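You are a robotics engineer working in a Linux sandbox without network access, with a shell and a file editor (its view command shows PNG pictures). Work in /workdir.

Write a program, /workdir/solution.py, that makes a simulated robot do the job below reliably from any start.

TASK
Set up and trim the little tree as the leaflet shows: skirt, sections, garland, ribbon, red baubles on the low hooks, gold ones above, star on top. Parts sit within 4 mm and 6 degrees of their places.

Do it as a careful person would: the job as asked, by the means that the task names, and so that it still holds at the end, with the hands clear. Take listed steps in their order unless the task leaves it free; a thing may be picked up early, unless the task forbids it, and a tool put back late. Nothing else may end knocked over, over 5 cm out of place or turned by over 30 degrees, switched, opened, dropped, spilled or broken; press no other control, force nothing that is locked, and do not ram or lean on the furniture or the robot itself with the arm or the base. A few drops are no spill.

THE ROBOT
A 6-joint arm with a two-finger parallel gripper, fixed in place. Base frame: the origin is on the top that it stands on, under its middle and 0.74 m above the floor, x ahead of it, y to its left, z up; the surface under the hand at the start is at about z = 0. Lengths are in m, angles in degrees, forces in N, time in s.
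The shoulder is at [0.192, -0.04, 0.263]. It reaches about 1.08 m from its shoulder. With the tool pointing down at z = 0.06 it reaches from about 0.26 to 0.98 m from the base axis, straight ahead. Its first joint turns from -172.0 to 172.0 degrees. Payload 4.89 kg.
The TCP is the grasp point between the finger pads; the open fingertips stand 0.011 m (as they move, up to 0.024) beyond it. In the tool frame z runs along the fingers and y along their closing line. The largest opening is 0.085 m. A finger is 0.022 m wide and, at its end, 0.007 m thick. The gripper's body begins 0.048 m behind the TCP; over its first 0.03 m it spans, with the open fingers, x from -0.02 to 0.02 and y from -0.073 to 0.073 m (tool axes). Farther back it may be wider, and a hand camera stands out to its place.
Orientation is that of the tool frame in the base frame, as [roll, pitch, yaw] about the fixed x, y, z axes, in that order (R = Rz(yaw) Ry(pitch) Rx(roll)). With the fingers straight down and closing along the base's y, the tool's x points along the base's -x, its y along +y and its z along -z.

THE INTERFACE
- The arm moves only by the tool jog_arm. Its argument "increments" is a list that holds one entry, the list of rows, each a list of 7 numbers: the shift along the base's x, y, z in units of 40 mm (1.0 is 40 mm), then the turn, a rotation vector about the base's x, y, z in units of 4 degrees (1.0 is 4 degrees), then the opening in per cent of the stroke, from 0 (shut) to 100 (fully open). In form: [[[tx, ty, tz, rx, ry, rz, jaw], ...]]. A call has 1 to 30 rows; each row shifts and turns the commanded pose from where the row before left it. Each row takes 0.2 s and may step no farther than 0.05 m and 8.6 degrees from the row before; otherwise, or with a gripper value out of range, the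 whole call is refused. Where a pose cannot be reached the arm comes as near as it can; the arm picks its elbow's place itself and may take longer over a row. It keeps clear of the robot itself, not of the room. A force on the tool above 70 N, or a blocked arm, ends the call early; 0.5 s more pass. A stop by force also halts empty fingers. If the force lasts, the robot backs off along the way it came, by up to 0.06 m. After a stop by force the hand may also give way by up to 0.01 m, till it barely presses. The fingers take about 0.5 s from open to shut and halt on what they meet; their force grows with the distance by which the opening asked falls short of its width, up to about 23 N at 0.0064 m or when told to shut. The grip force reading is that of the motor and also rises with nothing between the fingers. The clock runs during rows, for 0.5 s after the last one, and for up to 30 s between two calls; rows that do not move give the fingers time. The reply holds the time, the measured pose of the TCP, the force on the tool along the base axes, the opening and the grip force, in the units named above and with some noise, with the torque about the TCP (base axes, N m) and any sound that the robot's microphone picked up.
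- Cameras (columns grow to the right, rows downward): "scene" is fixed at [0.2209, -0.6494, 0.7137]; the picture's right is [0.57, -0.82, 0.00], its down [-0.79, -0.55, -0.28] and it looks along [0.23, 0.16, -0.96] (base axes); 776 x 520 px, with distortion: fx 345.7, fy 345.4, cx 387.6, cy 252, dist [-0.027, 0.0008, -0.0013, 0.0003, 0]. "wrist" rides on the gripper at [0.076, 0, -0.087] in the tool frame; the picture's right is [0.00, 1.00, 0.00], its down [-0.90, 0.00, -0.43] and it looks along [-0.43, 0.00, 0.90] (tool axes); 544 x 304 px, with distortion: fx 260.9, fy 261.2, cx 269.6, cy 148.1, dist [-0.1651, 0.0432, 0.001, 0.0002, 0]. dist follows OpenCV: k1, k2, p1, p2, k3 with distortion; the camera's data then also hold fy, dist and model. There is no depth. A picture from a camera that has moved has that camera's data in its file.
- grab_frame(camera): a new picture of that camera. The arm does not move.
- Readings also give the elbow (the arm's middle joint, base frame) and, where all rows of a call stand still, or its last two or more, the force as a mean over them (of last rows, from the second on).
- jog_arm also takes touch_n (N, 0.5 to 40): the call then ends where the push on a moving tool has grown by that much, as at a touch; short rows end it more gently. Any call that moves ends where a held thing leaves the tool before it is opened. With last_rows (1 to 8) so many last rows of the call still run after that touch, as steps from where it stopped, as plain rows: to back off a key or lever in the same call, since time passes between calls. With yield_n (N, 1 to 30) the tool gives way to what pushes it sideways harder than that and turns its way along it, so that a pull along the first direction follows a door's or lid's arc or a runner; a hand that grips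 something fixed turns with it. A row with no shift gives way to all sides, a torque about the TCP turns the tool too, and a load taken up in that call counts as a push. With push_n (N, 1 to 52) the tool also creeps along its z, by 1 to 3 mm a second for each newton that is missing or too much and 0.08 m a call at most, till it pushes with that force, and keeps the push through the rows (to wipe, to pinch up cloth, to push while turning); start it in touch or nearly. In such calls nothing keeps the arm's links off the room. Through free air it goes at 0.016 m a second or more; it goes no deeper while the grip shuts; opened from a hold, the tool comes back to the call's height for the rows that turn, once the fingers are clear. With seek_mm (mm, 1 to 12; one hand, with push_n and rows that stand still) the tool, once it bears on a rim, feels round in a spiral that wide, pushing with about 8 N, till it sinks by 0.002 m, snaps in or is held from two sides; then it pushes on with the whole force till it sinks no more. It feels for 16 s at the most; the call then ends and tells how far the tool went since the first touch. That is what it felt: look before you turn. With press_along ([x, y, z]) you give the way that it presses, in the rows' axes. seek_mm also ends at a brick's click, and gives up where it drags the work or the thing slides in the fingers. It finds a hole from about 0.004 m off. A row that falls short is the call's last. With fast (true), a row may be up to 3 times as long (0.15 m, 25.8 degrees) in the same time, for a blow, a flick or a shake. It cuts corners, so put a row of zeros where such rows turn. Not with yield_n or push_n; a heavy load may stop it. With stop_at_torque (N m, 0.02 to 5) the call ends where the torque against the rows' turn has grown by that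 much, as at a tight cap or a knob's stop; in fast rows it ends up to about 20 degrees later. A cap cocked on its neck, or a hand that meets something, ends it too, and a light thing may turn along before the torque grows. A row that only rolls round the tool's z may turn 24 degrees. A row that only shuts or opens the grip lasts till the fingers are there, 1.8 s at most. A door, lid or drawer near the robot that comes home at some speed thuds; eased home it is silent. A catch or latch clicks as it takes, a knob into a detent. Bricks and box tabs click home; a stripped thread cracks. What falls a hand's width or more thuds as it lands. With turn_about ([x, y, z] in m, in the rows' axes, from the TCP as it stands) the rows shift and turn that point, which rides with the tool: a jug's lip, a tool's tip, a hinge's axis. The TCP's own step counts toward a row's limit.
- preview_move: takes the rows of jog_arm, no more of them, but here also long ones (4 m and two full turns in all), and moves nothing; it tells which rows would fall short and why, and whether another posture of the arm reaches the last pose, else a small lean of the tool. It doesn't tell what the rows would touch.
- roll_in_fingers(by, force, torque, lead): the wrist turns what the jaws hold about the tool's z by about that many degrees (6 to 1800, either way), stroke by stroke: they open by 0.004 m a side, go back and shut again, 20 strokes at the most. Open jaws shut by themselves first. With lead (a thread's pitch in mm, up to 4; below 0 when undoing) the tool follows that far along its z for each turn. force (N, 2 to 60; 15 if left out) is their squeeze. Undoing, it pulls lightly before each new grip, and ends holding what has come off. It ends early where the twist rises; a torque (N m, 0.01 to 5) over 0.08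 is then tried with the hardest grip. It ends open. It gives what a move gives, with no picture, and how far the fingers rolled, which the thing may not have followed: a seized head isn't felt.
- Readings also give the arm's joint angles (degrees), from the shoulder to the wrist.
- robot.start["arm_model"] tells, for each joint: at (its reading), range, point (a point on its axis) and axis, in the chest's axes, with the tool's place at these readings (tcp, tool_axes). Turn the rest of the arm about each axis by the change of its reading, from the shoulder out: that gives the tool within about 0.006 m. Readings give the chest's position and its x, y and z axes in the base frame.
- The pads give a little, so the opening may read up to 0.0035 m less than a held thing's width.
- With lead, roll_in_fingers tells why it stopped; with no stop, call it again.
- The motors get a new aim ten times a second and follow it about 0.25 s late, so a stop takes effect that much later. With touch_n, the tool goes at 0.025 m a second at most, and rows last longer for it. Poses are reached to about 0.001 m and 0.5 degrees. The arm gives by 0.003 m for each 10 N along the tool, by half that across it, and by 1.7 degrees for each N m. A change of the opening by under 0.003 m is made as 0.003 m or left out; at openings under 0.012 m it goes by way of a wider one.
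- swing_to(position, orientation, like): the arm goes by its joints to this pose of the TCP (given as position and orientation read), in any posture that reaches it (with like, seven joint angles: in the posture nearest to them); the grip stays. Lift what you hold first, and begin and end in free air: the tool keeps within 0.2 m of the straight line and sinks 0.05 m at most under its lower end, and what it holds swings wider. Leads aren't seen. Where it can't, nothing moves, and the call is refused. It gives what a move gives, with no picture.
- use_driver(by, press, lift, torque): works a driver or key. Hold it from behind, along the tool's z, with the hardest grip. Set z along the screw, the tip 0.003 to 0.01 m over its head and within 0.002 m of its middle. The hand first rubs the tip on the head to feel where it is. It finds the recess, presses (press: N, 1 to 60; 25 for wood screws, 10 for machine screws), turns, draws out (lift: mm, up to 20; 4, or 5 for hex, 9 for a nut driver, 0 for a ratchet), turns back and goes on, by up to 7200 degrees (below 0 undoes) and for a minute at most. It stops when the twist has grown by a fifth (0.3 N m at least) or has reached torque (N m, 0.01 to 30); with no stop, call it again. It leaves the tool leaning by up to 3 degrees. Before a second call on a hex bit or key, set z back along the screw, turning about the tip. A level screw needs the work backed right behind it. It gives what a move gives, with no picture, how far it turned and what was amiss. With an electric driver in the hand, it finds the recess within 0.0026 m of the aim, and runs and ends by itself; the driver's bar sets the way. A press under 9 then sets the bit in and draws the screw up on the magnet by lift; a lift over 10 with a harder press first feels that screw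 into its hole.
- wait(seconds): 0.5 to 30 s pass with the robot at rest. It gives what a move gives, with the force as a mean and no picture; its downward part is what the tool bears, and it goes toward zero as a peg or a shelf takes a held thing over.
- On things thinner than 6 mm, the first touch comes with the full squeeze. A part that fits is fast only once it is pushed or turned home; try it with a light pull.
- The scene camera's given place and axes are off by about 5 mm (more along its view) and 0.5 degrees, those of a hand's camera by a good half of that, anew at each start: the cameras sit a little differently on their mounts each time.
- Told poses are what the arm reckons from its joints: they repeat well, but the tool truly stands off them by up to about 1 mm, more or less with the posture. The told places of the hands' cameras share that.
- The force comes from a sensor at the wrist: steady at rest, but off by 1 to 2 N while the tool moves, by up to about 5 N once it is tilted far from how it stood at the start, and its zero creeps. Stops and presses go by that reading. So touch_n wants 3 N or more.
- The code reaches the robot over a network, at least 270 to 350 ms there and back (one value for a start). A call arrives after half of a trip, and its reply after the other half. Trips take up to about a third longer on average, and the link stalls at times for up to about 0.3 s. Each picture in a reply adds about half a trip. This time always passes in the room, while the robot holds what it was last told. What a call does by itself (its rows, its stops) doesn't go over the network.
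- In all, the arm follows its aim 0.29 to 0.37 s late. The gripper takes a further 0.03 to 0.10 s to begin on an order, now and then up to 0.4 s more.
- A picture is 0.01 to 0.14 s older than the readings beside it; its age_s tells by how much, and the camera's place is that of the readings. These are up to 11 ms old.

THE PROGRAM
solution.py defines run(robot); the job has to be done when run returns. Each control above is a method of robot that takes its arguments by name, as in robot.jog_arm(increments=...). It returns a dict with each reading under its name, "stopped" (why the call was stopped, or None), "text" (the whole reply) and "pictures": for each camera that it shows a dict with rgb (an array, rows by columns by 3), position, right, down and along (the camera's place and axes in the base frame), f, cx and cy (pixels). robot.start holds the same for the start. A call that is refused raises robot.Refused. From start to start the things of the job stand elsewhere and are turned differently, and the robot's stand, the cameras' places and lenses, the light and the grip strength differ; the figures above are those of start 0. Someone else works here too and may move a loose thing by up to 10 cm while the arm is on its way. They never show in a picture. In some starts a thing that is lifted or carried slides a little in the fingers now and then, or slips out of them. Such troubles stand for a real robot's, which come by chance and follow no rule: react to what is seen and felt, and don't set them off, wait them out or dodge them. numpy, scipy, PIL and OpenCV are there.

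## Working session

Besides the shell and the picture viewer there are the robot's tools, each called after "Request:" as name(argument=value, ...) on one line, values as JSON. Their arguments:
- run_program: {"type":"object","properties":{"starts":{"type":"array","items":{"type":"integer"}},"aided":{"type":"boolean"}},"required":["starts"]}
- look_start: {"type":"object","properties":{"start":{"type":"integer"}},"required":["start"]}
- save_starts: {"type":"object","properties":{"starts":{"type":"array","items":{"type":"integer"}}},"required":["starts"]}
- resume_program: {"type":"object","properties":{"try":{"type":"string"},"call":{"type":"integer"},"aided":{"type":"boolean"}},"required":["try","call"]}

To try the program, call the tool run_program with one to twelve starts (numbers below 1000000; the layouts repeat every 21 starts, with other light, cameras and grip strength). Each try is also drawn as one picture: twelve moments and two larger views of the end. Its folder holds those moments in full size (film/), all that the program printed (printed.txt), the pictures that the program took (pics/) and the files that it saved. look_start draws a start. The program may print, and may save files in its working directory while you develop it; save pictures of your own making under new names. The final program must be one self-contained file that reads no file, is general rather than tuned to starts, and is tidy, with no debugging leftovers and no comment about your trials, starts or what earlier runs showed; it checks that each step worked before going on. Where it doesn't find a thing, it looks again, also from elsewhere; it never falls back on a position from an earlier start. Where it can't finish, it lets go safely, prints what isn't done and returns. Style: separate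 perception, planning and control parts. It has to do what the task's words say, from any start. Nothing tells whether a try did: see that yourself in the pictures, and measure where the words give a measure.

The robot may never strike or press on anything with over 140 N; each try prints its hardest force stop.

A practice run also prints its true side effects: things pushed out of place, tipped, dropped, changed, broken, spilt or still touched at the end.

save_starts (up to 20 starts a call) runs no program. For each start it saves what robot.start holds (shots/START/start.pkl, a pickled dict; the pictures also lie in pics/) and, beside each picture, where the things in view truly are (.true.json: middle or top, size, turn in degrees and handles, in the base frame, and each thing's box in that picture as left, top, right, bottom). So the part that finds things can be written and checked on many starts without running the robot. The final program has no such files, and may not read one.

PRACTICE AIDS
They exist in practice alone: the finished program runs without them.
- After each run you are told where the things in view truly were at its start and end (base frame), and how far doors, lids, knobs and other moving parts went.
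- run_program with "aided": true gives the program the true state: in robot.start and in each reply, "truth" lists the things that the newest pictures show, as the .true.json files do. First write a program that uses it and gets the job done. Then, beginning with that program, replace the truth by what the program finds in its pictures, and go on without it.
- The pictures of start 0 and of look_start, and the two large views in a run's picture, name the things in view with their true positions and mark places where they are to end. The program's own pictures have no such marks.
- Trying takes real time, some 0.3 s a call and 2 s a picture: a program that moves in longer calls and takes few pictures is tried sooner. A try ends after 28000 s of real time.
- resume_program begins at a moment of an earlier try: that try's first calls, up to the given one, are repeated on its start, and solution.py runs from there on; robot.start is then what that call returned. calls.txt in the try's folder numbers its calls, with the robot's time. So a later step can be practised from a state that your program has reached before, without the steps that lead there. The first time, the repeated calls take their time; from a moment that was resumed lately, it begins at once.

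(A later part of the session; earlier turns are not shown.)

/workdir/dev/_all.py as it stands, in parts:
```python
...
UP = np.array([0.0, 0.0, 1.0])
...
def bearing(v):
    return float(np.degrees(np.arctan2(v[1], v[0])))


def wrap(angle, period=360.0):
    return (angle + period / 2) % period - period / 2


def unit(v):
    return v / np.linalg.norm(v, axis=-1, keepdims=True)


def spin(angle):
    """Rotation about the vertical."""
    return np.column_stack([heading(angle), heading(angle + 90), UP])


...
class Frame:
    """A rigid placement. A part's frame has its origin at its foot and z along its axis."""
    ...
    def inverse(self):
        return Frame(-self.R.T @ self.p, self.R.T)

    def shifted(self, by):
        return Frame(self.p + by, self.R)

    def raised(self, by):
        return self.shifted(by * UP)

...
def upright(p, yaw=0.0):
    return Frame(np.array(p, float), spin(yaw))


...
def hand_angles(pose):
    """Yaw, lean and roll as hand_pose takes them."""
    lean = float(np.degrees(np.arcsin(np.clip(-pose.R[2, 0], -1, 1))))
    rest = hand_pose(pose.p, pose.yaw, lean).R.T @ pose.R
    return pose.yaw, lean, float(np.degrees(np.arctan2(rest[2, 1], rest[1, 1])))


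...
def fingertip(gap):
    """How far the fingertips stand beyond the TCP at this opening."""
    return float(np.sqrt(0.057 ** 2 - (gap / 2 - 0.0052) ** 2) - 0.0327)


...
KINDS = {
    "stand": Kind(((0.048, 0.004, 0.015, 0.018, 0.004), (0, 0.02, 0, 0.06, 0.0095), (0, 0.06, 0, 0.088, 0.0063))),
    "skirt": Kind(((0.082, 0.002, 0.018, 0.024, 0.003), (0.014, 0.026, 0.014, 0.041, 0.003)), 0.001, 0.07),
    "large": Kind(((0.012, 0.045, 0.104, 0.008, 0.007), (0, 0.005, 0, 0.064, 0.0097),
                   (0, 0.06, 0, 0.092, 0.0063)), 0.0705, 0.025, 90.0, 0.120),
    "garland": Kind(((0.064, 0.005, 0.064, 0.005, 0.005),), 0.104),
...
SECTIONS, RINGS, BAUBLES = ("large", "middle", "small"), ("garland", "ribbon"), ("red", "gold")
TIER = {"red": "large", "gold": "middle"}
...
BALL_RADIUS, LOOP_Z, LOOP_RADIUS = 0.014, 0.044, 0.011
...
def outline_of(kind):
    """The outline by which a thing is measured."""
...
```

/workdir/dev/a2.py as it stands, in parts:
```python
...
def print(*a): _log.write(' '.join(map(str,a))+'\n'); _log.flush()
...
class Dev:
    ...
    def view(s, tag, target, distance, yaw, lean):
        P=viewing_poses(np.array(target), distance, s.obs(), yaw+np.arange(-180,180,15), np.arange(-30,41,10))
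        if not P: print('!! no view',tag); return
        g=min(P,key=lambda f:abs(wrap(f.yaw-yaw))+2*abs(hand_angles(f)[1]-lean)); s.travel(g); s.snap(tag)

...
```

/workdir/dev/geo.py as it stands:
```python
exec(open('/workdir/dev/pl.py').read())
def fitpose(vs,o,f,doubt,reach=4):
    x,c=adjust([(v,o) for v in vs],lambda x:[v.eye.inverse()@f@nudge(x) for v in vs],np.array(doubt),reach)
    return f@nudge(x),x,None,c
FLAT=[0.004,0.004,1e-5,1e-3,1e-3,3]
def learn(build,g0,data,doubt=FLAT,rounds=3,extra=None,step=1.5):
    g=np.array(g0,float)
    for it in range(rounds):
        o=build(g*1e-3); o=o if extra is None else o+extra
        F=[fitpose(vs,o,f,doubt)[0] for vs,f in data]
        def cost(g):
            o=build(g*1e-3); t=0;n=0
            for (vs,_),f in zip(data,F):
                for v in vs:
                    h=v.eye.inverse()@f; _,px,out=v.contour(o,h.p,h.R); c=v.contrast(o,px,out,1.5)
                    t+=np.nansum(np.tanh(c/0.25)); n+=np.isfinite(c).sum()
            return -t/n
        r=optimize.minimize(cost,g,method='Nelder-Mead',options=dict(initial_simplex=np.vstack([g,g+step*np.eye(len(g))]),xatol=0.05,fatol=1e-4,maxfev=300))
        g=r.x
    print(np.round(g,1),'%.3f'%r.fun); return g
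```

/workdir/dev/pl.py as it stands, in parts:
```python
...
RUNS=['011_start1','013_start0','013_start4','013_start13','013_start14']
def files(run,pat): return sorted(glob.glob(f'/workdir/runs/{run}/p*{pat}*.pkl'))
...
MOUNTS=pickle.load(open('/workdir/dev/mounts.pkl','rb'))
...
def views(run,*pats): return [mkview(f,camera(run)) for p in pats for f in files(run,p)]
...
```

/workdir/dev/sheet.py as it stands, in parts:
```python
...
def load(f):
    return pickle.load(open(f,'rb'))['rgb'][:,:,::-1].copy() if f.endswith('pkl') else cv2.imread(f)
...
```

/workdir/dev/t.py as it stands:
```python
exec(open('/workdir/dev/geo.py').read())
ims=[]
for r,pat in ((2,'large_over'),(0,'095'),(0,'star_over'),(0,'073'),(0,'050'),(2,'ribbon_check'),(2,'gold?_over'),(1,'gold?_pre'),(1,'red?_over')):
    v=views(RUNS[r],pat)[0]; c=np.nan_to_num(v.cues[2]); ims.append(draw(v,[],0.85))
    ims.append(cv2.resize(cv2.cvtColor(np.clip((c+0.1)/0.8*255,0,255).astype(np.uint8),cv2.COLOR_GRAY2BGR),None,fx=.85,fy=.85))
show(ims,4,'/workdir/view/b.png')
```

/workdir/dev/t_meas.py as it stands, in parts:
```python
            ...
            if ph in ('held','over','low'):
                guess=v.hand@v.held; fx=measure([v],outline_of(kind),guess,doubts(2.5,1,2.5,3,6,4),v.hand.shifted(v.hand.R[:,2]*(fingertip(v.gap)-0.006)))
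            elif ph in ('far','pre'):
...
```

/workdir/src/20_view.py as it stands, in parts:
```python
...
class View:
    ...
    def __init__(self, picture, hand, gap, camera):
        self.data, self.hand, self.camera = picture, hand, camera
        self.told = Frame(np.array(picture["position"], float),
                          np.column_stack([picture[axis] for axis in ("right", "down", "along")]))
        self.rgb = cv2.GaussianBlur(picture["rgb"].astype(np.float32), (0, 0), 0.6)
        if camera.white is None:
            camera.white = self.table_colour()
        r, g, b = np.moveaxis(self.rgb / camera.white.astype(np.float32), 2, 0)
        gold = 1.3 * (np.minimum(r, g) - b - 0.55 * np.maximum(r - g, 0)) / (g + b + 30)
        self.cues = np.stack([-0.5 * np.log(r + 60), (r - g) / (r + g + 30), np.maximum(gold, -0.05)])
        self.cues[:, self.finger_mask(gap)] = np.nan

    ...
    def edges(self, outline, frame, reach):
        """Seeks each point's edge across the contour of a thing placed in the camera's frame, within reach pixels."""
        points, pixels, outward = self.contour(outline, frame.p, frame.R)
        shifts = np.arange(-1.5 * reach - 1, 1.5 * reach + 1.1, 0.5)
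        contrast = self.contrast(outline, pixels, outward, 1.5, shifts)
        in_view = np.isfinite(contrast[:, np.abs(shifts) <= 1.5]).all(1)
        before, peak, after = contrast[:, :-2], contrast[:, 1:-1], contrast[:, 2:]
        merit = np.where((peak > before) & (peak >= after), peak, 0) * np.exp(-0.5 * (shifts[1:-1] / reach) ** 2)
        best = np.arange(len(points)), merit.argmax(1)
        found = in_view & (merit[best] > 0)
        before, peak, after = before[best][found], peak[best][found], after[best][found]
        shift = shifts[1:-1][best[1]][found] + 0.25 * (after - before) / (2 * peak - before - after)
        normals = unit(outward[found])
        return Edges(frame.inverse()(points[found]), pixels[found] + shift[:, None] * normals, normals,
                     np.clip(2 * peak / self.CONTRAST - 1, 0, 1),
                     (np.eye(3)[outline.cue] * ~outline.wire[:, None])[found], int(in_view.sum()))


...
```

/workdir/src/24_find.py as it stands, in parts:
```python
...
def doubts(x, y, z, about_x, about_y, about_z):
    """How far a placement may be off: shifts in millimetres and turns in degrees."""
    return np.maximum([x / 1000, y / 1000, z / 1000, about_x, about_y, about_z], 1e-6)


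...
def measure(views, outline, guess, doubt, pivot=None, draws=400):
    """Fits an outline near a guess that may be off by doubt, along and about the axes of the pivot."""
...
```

View /workdir/view/b.png

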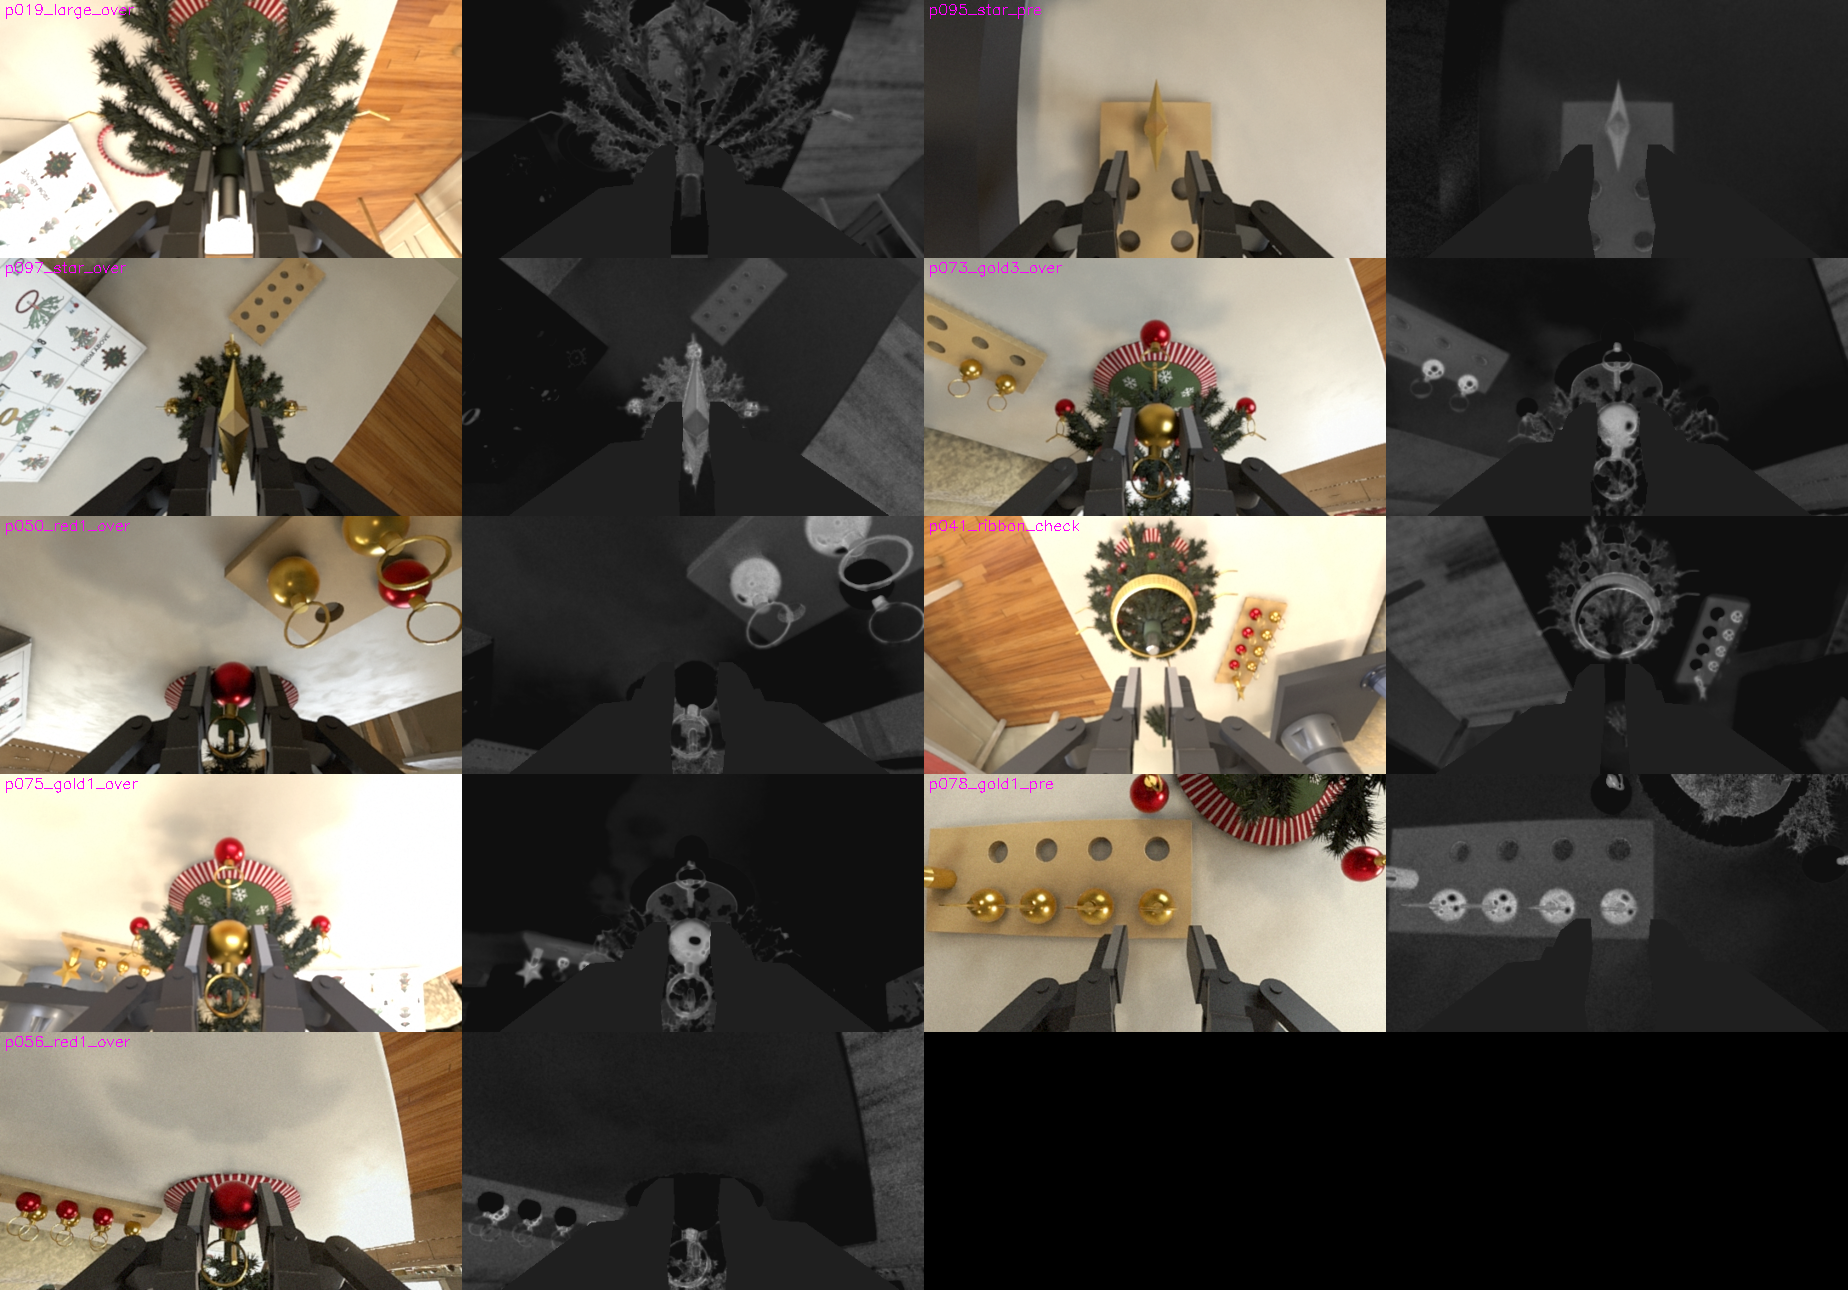

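```bash
cd /workdir && python3 - <<'EOF'
s=open('/workdir/src/20_view.py').read()
s=s.replace('''        gold = 1.3 * (np.minimum(r, g) - b - 0.55 * np.maximum(r - g, 0)) / (g + b + 30)
''','''        gold = 1.4 * (np.minimum(1.5 * g - 0.5 * r, 2.2 * r - 1.2 * g) - b - 3) / (g + b + 45)
''')
s=s.replace("np.clip(2 * peak / self.CONTRAST - 1, 0, 1),","np.tanh(np.maximum(peak / self.CONTRAST - 0.3, 0) / 1.5),")
open('/workdir/src/20_view.py','w').write(s)
s=open('/workdir/src/24_find.py').read()
s+='''

def measure_held(view, kind, held):
    """Where a part sits in the hand, given where it sat. It can slide and turn only as the pads allow."""
    part, closing = view.hand @ held, view.hand.R[:, 1]
    across = unit(np.cross(closing, part.R[:, 2]))
    pivot = Frame(view.hand([0, 0, fingertip(view.gap) - 0.005]), np.column_stack([across, closing, np.cross(across, closing)]))
    if kind in BAUBLES:
        pivot, doubt = Frame(part(BALL_RADIUS * UP), pivot.R), doubts(1.2, 0.4, 1.2, 5, 4, 4)
    else:
        doubt = doubts(2.5, 1, 2.5, 3, 6, 3) if kind in RINGS else doubts(1.5, 0.5, 1.5, 0.7, 3, 3)
    fix = measure([view], outline_of(kind), part, doubt, pivot)
    return replace(fix, frame=view.hand.inverse() @ fix.frame)


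def measure_hanging(view, kind, hung):
    """How a bauble hangs on its hook. It can lean to either side of the wire and hardly any other way."""
    return measure([view], outline_of(kind), hung, doubts(2, 1, 1, 1.5, 5, 5), hung.raised(LOOP_Z + LOOP_RADIUS))
'''
open('/workdir/src/24_find.py','w').write(s)
s=open('/workdir/src/20_view.py').read()
s=s.replace("self.data, self.hand, self.camera = picture, hand, camera","self.data, self.hand, self.gap, self.camera = picture, hand, gap, camera")
open('/workdir/src/20_view.py','w').write(s)
s=open('/workdir/dev/t_meas.py').read()
s=s.replace("guess=v.hand@v.held; fx=measure([v],outline_of(kind),guess,doubts(2.5,1,2.5,3,6,4),v.hand.shifted(v.hand.R[:,2]*(fingertip(v.gap)-0.006)))",
"held=v.held if ph=='held' else measure_held(views(run,f'_{nm}_held')[-1],kind,v.held).frame; fx=measure_held(v,kind,held); fx=replace(fx,frame=v.hand@fx.frame)")
s=s.replace("            else:\n","            elif kind in BAUBLES: fx=measure_hanging(v,kind,p.frame.shifted(MOUNTS[run][1]).raised(0.003))\n            else:\n")
open('/workdir/dev/t_meas.py','w').write(s)
EOF
python3 dev/t.py; python3 dev/t_meas.py large,middle,ribbon,star held,over; python3 dev/t_meas.py red,gold over,done
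```

```text
large held 1 0 1 y0 t2/0 0.76/24 | 0 0 2 y0 t3/0 0.87/24 | 0 0 2 y1 t3/0 0.86/24 | -1 2 1 y0 t0/0 0.55/36 | -2 1 2 y0 t1/0 0.55/36 | -1 1 2 y0 t1/0 0.79/27
large over 0 0 1 y0 t2/0 0.71/24 | 0 1 2 y0 t3/0 0.79/24 | -1 2 1 y1 t0/0 0.38/36 | -1 2 3 y0 t1/0 0.52/36 | 0 0 6 y0 t2/1 0.69/26
middle held 1 -1 2 y0 t1/0 0.77/36 | 1 -1 2 y0 t0/0 0.80/32 | 0 1 1 y0 t1/0 0.67/41 | 1 1 2 y0 t1/0 0.82/34 | 0 0 1 y0 t2/0 0.88/27 | 0 0 1 y0 t1/0 0.85/28
middle over 1 0 2 y0 t1/0 0.75/36 | 1 -1 2 y0 t1/0 0.69/32 | 0 1 1 y0 t0/0 0.40/40 | 0 1 3 y0 t1/1 0.82/31 | 0 0 1 y0 t1/0 0.78/28
ribbon held 1 -3 1 y0 t24/23 0.48/52 | 0 -2 1 y0 t22/22 0.51/52 | 0 -1 1 y0 t23/23 0.48/52 | -1 1 4 y0 t21/24 0.65/56 | 0 -1 0 y0 t23/22 0.58/51
ribbon over -2 -1 0 y0 t2/2 0.32/51 | -2 -1 1 y0 t1/1 0.40/50 | -2 1 0 y0 t2/1 0.38/51 | -4 0 6 y0 t3/2 0.45/55 | -1 -2 1 y0 t4/4 0.43/50
star held 1 0 1 y0 t1/1 0.22/24 | 2 0 1 y-3 t0/0 0.19/30 | 1 0 -1 y0 t0/0 0.44/32
star over 1 0 0 y-3 t0/0 0.12/30 | 2 -1 0 y-4 t0/1 0.19/34
red over 1 0 0 y0 t7/5 0.54/40 | 1 1 -1 y-1 t6/4 0.63/44 | 0 -1 0 y1 t5/4 0.62/50 | -2 0 0 y2 t3/4 0.54/50 | -1 -2 -1 y0 t11/10 0.63/40 | 1 0 0 y0 t7/6 0.56/42 | 1 1 0 y0 t3/2 0.62/50 | -1 0 0 y2 t3/2 0.57/50 | -2 1 -1 y0 t1/0 0.68/41 | 0 0 0 y0 t8/8 0.38/44 | -1 2 0 y0 t2/2 0.54/45 | 0 1 -1 y1 t11/8 0.52/43 | 0 2 -1 y0 t6/5 0.73/43 | 2 -3 -1 y2 t5/5 0.66/43
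red done -2 1 3 y-1 t2/1 0.40/65 | 0 -2 2 y-2 t2/1 0.50/65 | 2 0 1 y1 t2/1 0.51/65 | 0 -2 0 y-1 t2/2 0.54/65 | 0 1 2 y-2 t2/6 0.33/65 | -1 1 2 y0 t1/6 0.40/65 | -2 -1 1 y-1 t5/1 0.45/65 | 2 1 1 y1 t1/1 0.47/65 | -1 0 3 y0 t1/1 0.66/65 | 0 0 1 y1 t4/2 0.45/65 | -1 -1 1 y-2 t3/2 0.62/65 | 0 1 1 y-2 t3/7 0.36/65 | 0 -1 1 y-4 t1/1 0.64/65 | -2 -3 4 y1 t7/1 0.26/65
gold over -1 -2 -1 y1 t6/5 0.55/45 | 1 0 -1 y3 t6/3 0.48/51 | 1 0 0 y-1 t7/4 0.44/42 | -1 -1 0 y2 t4/4 0.50/46 | 1 0 -2 y-4 t5/4 0.55/39 | -1 -2 0 y0 t1/1 0.57/50 | 1 -1 0 y0 t4/3 0.52/45 | 2 1 0 y-3 t6/4 0.45/47 | -1 0 -1 y1 t2/3 0.53/49 | 1 1 -1 y1 t3/3 0.51/48 | 0 1 -1 y-1 t5/3 0.43/44 | -1 1 0 y-2 t11/10 0.40/43
gold done 2 2 1 y-1 t4/7 0.45/65 | -2 -1 0 y-1 t7/8 0.49/65 | -2 1 0 y-2 t2/7 0.47/65 | 1 -4 1 y1 t8/7 0.53/65 | 0 -1 3 y3 t3/7 0.43/65 | 1 3 2 y1 t4/1 0.42/65 | 0 0 0 y1 t3/0 0.55/65 | -1 0 2 y1 t3/1 0.29/65 | 3 0 1 y1 t4/1 0.45/65 | 0 1 2 y-2 t4/1 0.35/65 | -2 -1 2 y0 t4/1 0.36/65 | -1 -2 0 y5 t5/7 0.42/65
```

View /workdir/view/a.png

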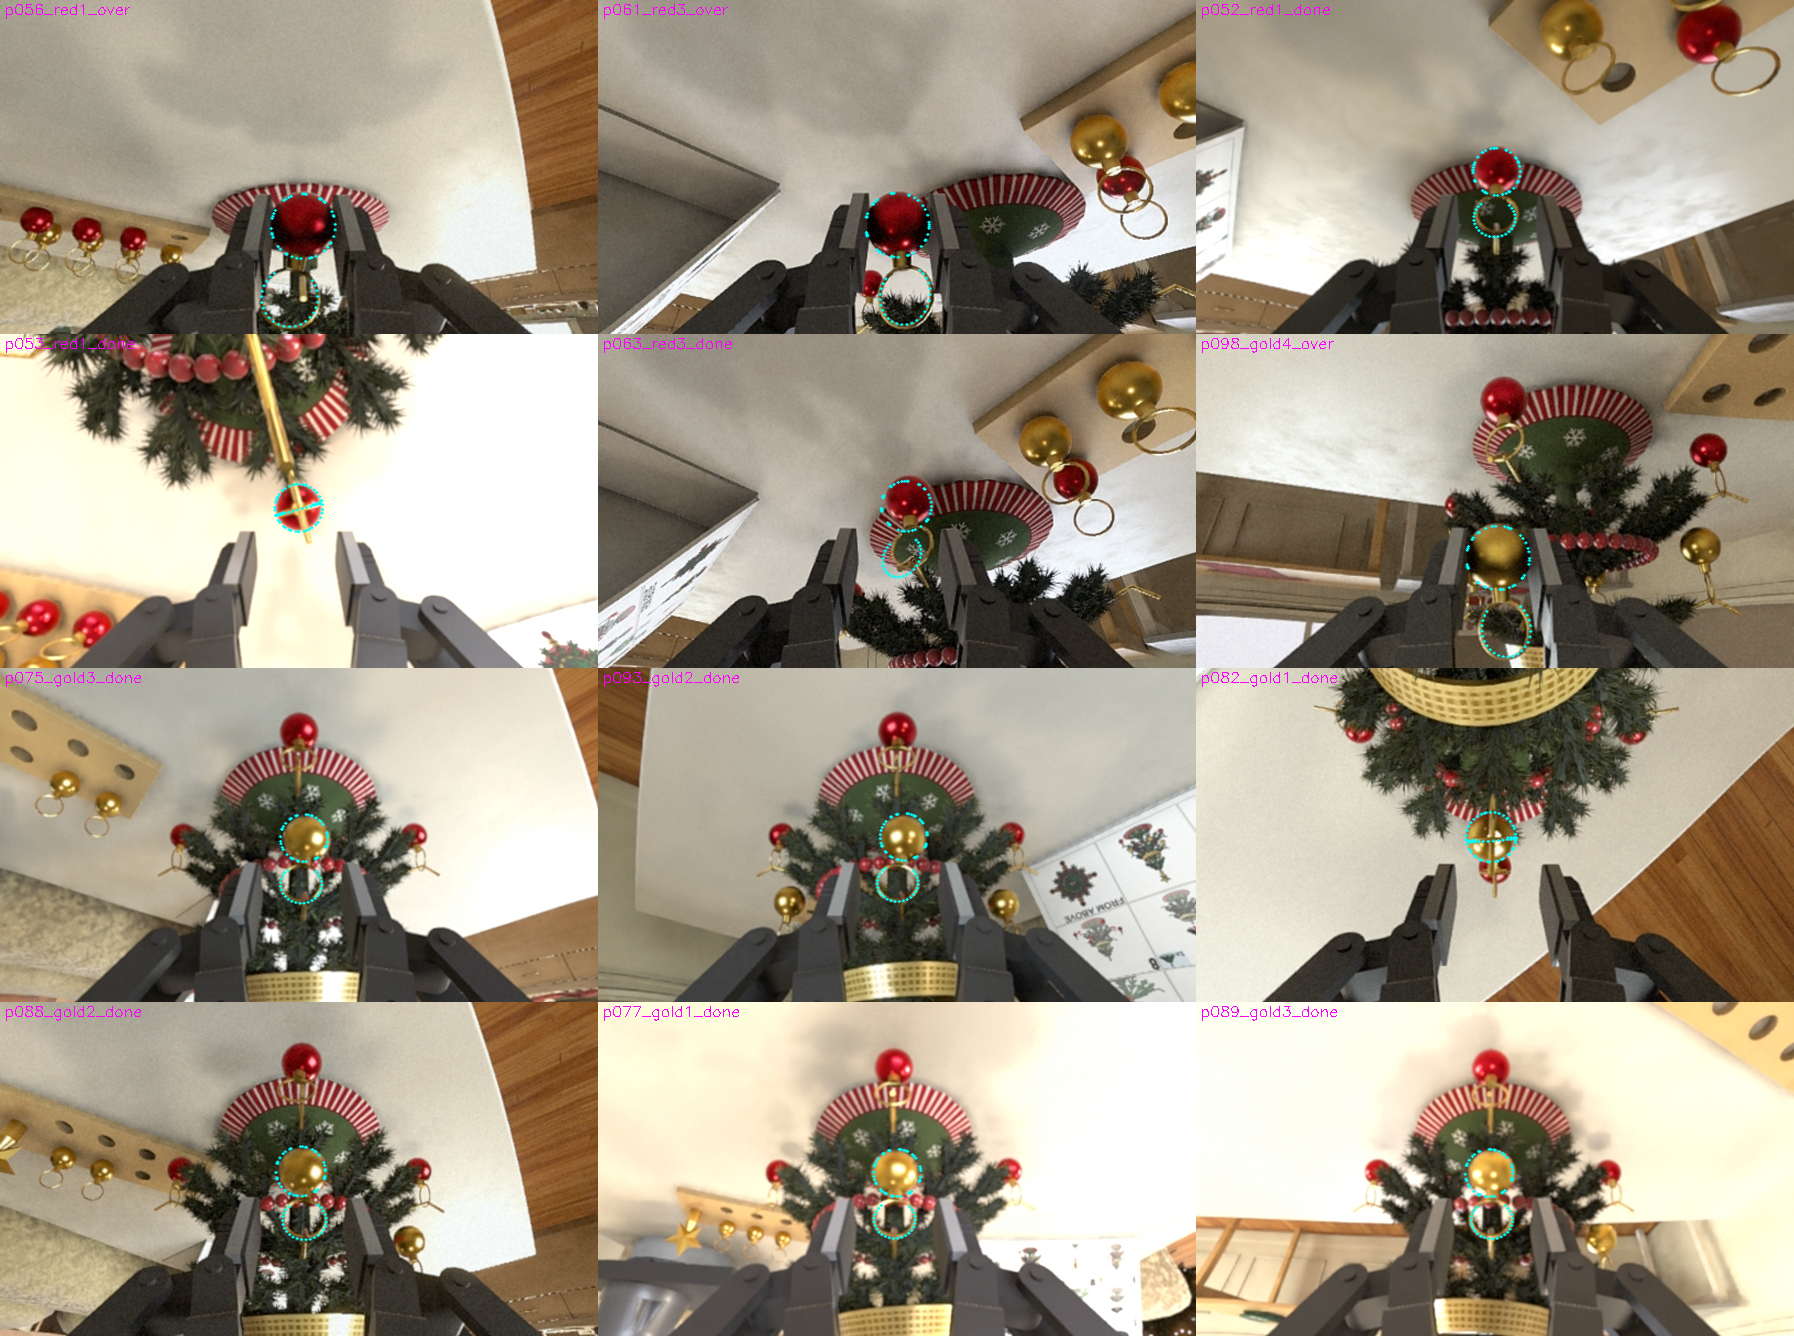

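```bash
cd /workdir && cat > dev/t.py <<'EOF'
exec(open('/workdir/dev/geo.py').read())
for run in RUNS[:3]:
    H={}; sec={}
    for f in files(run,''):
        d=pickle.load(open(f,'rb')); nm=f.split('/')[-1][:-4]
        for t in d['truth'] or []:
            for k in ('large','middle'):
                if k in t['name']: sec[k]=t
        for t in d['truth'] or []:
            for k in BAUBLES:
                if k in t['name'].split() and t['centre'][2]>0.045 and ('done' in nm or 'pre' in nm or 'end' in nm or 'far' in nm):
                    s=sec[TIER[k]]; o=np.array(t['centre'])-s['centre']; j=int(round((bearing(o)-s['yaw'])/90))%4
                    l=spin(s['yaw']+90*j).T@o
                    H.setdefault((k,j),[]).append('%.0f,%.0f,%d t%d y%d'%(l[0]*1000-KINDS[TIER[k]].hook*1000,l[1]*1000,t['centre'][2]*1000,t['tilt'],wrap(t['yaw']-s['yaw']-90*j-90,180)))
    for k,v in H.items(): print(run,k,' | '.join(v[:3]+v[-1:]))
EOF
python3 dev/t.py
```

```text
011_start1 ('red', 0) 1,1,51 t1 y1 | 1,1,51 t1 y1 | 1,1,51 t1 y0 | 1,1,51 t1 y1
011_start1 ('red', 1) 1,1,51 t1 y0 | 1,1,51 t1 y0 | 1,1,51 t1 y0 | 1,1,51 t1 y0
011_start1 ('red', 3) 1,1,51 t1 y0 | 1,1,51 t1 y0 | 1,1,51 t1 y0 | 1,1,51 t1 y0
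011_start1 ('red', 2) 1,1,51 t2 y0 | 1,1,51 t2 y0 | 1,1,51 t2 y0 | 1,1,51 t2 y0
011_start1 ('gold', 3) 0,0,126 t7 y2 | 0,0,126 t7 y2 | 0,0,126 t7 y2 | 1,1,126 t5 y2
011_start1 ('gold', 1) 0,0,126 t8 y0 | 0,0,126 t8 y0 | 0,0,126 t8 y0 | 0,0,126 t7 y0
011_start1 ('gold', 0) 1,1,126 t7 y2 | 1,1,126 t7 y2 | 1,1,126 t7 y2 | 1,1,126 t7 y2
011_start1 ('gold', 2) 0,1,126 t7 y1 | 0,1,126 t7 y1 | 0,1,126 t7 y1 | 0,1,126 t7 y1
013_start0 ('red', 0) 1,1,52 t6 y1 | 1,1,52 t6 y1 | 1,1,52 t6 y1 | 1,1,52 t6 y1
013_start0 ('red', 1) 1,1,52 t6 y0 | 1,1,52 t6 y0 | 1,1,52 t6 y0 | 1,1,52 t6 y0
013_start0 ('red', 2) -0,0,51 t1 y0 | -0,0,51 t1 y0 | -0,0,51 t1 y0 | -0,0,51 t1 y0
013_start0 ('red', 3) 1,0,51 t1 y0 | 1,0,51 t1 y0 | 1,0,51 t1 y0 | 1,0,51 t1 y0
013_start0 ('gold', 2) 0,0,126 t7 y2 | 0,0,126 t7 y2 | 0,0,126 t7 y2 | 0,0,126 t6 y2
013_start0 ('gold', 3) 0,0,125 t1 y1 | 0,0,125 t1 y1 | 0,0,125 t1 y1 | 0,0,125 t0 y1
013_start0 ('gold', 0) 1,-0,125 t0 y1 | 1,-0,125 t0 y1 | 1,-0,125 t0 y1 | 1,-0,125 t0 y1
013_start0 ('gold', 1) 1,-0,125 t1 y1 | 1,-0,125 t1 y1 | 1,-0,125 t1 y1 | 1,-0,125 t1 y1
013_start4 ('red', 1) 0,0,51 t1 y0 | 0,0,51 t1 y0 | 0,0,51 t1 y0 | 0,0,51 t1 y0
013_start4 ('red', 3) 1,1,51 t2 y0 | 1,1,51 t2 y0 | 1,1,51 t2 y0 | 1,1,51 t1 y0
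013_start4 ('red', 2) 0,1,51 t2 y0 | 0,1,51 t2 y0 | 0,1,51 t2 y0 | 0,1,51 t2 y0
013_start4 ('red', 0) 1,1,52 t7 y0 | 1,1,52 t7 y0 | 1,1,52 t7 y0 | 1,1,52 t7 y0
013_start4 ('gold', 3) 1,-1,125 t1 y0 | 1,-1,125 t1 y0 | 1,-1,125 t1 y0 | 1,-1,125 t0 y0
013_start4 ('gold', 0) 1,0,125 t1 y1 | 1,0,125 t1 y1 | 1,0,125 t1 y1 | 0,-1,125 t0 y0
013_start4 ('gold', 1) 1,0,125 t1 y0 | 1,0,125 t1 y0 | 1,0,125 t1 y0 | 0,0,125 t0 y0
013_start4 ('gold', 2) 1,1,126 t7 y-2 | 1,1,126 t7 y-2 | 1,1,126 t7 y-2 | 1,1,126 t7 y-2
```

```bash
cd /workdir && python3 - <<'EOF'
s=open('/workdir/src/24_find.py').read()
s=s.replace('''    return measure([view], outline_of(kind), hung, doubts(2, 1, 1, 1.5, 5, 5), hung.raised(LOOP_Z + LOOP_RADIUS))
''','''    return measure([view], outline_of(kind), hung, doubts(2, 1.2, 1, 1, 5, 2), hung.raised(BALL_RADIUS))
''')
open('/workdir/src/24_find.py','w').write(s)
EOF
cat > dev/t.py <<'EOF'
exec(open('/workdir/dev/geo.py').read())
for run in RUNS:
    for v in views(run,'red?_done','gold?_done'):
        nm=v.name.split('_')[1]; p=v.parts[nm]; kind=p.kind
        t=sorted([t for t in v.truth if kind in t['name'].split()],key=lambda t:np.linalg.norm(t['centre']-p.frame.p))[0]
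        sec=[t for t in v.truth if TIER[kind] in t['name']]
        dy=wrap(sec[0]['yaw']-p.frame.yaw,90) if sec else 0
        c=v.parts['stand'].frame.p*[1,1,0]; g=(upright(c,dy)@upright(-c)@p.frame).shifted(MOUNTS[run][1]).raised(-0.001)
        fx=measure_hanging(v,kind,g); d=g.inverse()@fx.frame
        lo=views(run,f'_{nm}_low')[-1]; h=measure_held(views(run,f'_{nm}_held')[-1],kind,lo.held).frame; h2=measure_held(lo,kind,h).frame
        tops=[g.inverse()(lo.hand@x@upright([0,0,0.055]))() if 0 else g.inverse()((lo.hand@x)([0,0,0.055]))*1000 for x in (h,h2)]
        print(run[4:],nm,'lean %.0f'%hand_angles(v.hand)[1],'true',t['tilt'],'lat %.1f'%np.degrees(d.R[0,2]),'%.2f'%fx.share,np.round(d([0,0,0.014])*1000-[0,0,14],1),'top at release',np.round(tops[0],1),np.round(tops[1],1))
EOF
python3 dev/t.py
```

```text
start1 red1 lean 26 true 1 lat -2.9 0.48 [-0.7 -1.1 -0. ] top at release [-3.2 -2.4 55.6] [-5.2 -0.7 56.4]
start1 red2 lean 26 true 1 lat -3.8 0.59 [-0.8 -0.6 -0.5] top at release [ 1.3  0.4 55.5] [ 2.2 -0.5 55.6]
start1 red3 lean 33 true 1 lat 2.0 0.56 [-0.9  0.9 -0.8] top at release [-0.3  0.7 56.2] [ 0.5  0.9 56.3]
start1 red4 lean 33 true 2 lat 1.8 0.59 [-0.8  0.3 -1.3] top at release [ 1.9  0.6 55.9] [ 1.9  0.7 56. ]
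start1 gold3 lean 26 true 7 lat 4.0 0.45 [-0.  -0.  -0.1] top at release [ 4.4  1.2 56.3] [ 5.3  3.1 55.6]
start1 gold4 lean 41 true 8 lat 7.3 0.55 [-1.4  0.6 -0.4] top at release [ 3.   1.1 55.8] [ 6.   0.3 54.8]
start1 gold1 lean 26 true 7 lat 6.0 0.49 [-0.7 -1.  -0.1] top at release [ 2.4  1.2 56.7] [ 5.5  2.2 55.5]
start1 gold2 lean 26 true 7 lat 6.6 0.51 [-1.5 -0.8 -0.5] top at release [ 4.1  0.9 57.5] [ 3.9  1.7 57.1]
start0 red1 lean 33 true 6 lat -5.8 0.48 [ 0.3 -1.5  0.1] top at release [-4.2  0.6 56.7] [-6.1  0.  58.1]
start0 red2 lean 33 true 6 lat -1.5 0.43 [ 0.1 -1.3  0.3] top at release [-2.9 -1.5 55.7] [-4.3 -1.1 55.6]
start0 red3 lean 33 true 1 lat -3.9 0.48 [0.4 0.7 0. ] top at release [ 2.8  1.6 56. ] [ 1.7 -0.6 58.6]
start0 red4 lean 26 true 1 lat 2.1 0.48 [-0.3  0.5 -0.8] top at release [ 2.  -0.  56.5] [ 1.  -0.6 56.5]
start0 gold1 lean -26 true 7 lat -0.3 0.46 [ 1.3 -0.5 -0.3] top at release [-6.6  3.1 55.7] [-9.4  2.4 54. ]
start0 gold2 lean 26 true 1 lat 3.0 0.50 [-1.3 -0.3 -0.6] top at release [ 1.2  0.5 56.1] [ 1.3  1.3 55.6]
start0 gold3 lean 26 true 0 lat -3.4 0.58 [ 1.7 -0.4 -0.6] top at release [ 3.   1.6 56.6] [ 2.6  3.  56.1]
start0 gold4 lean 41 true 1 lat -0.2 0.43 [-0.5  0.3 -0.7] top at release [ 1.2  4.3 55.6] [ 0.   3.4 57.5]
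start4 red1 lean -26 true 1 lat 0.7 0.69 [ 0.8 -0.2 -0.8] top at release [-1.  -1.7 54.6] [-0.9 -0.6 54.1]
start4 red3 lean 33 true 2 lat 2.2 0.56 [-1.1  0.9 -0.8] top at release [ 4.4 -1.  56. ] [ 4.6 -0.6 56.1]
start4 red2 lean 26 true 2 lat 4.5 0.62 [-0.2  0.6 -0.7] top at release [ 0.3  0.8 56.3] [ 1.8  2.4 55.4]
start4 red4 lean 33 true 7 lat 4.7 0.55 [-0.5  1.6  0.5] top at release [ 3.2 -2.2 57. ] [ 4.7 -3.1 56.5]
start4 gold1 lean 26 true 1 lat 3.9 0.53 [-2.1 -1.3 -0.8] top at release [ 1.1 -1.1 56.6] [ 0.8  2.  55.9]
start4 gold2 lean 26 true 1 lat 3.0 0.42 [-1.5  0.2 -0.1] top at release [ 1.  -0.8 56.9] [ 2.6  0.7 55.7]
start4 gold3 lean 26 true 1 lat -3.5 0.42 [ 1.9 -0.7 -0.4] top at release [-0.9 -1.  55.8] [ 1.4 -0.7 55. ]
start4 gold4 lean 41 true 7 lat 3.9 0.43 [ 0.5 -0.3 -0.1] top at release [ 3.7 -1.3 54.7] [ 5.5 -1.2 53.9]
start14 red2 lean 26 true 1 lat -0.2 0.65 [-0.2 -0.7 -0.4] top at release [-2.9  0.3 56.8] [-4.6 -2.3 56.3]
start14 red3 lean 26 true 1 lat -2.8 0.51 [1.1 1.3 0.3] top at release [ 6.8  1.5 55.9] [ 5.1  2.3 58.9]
```

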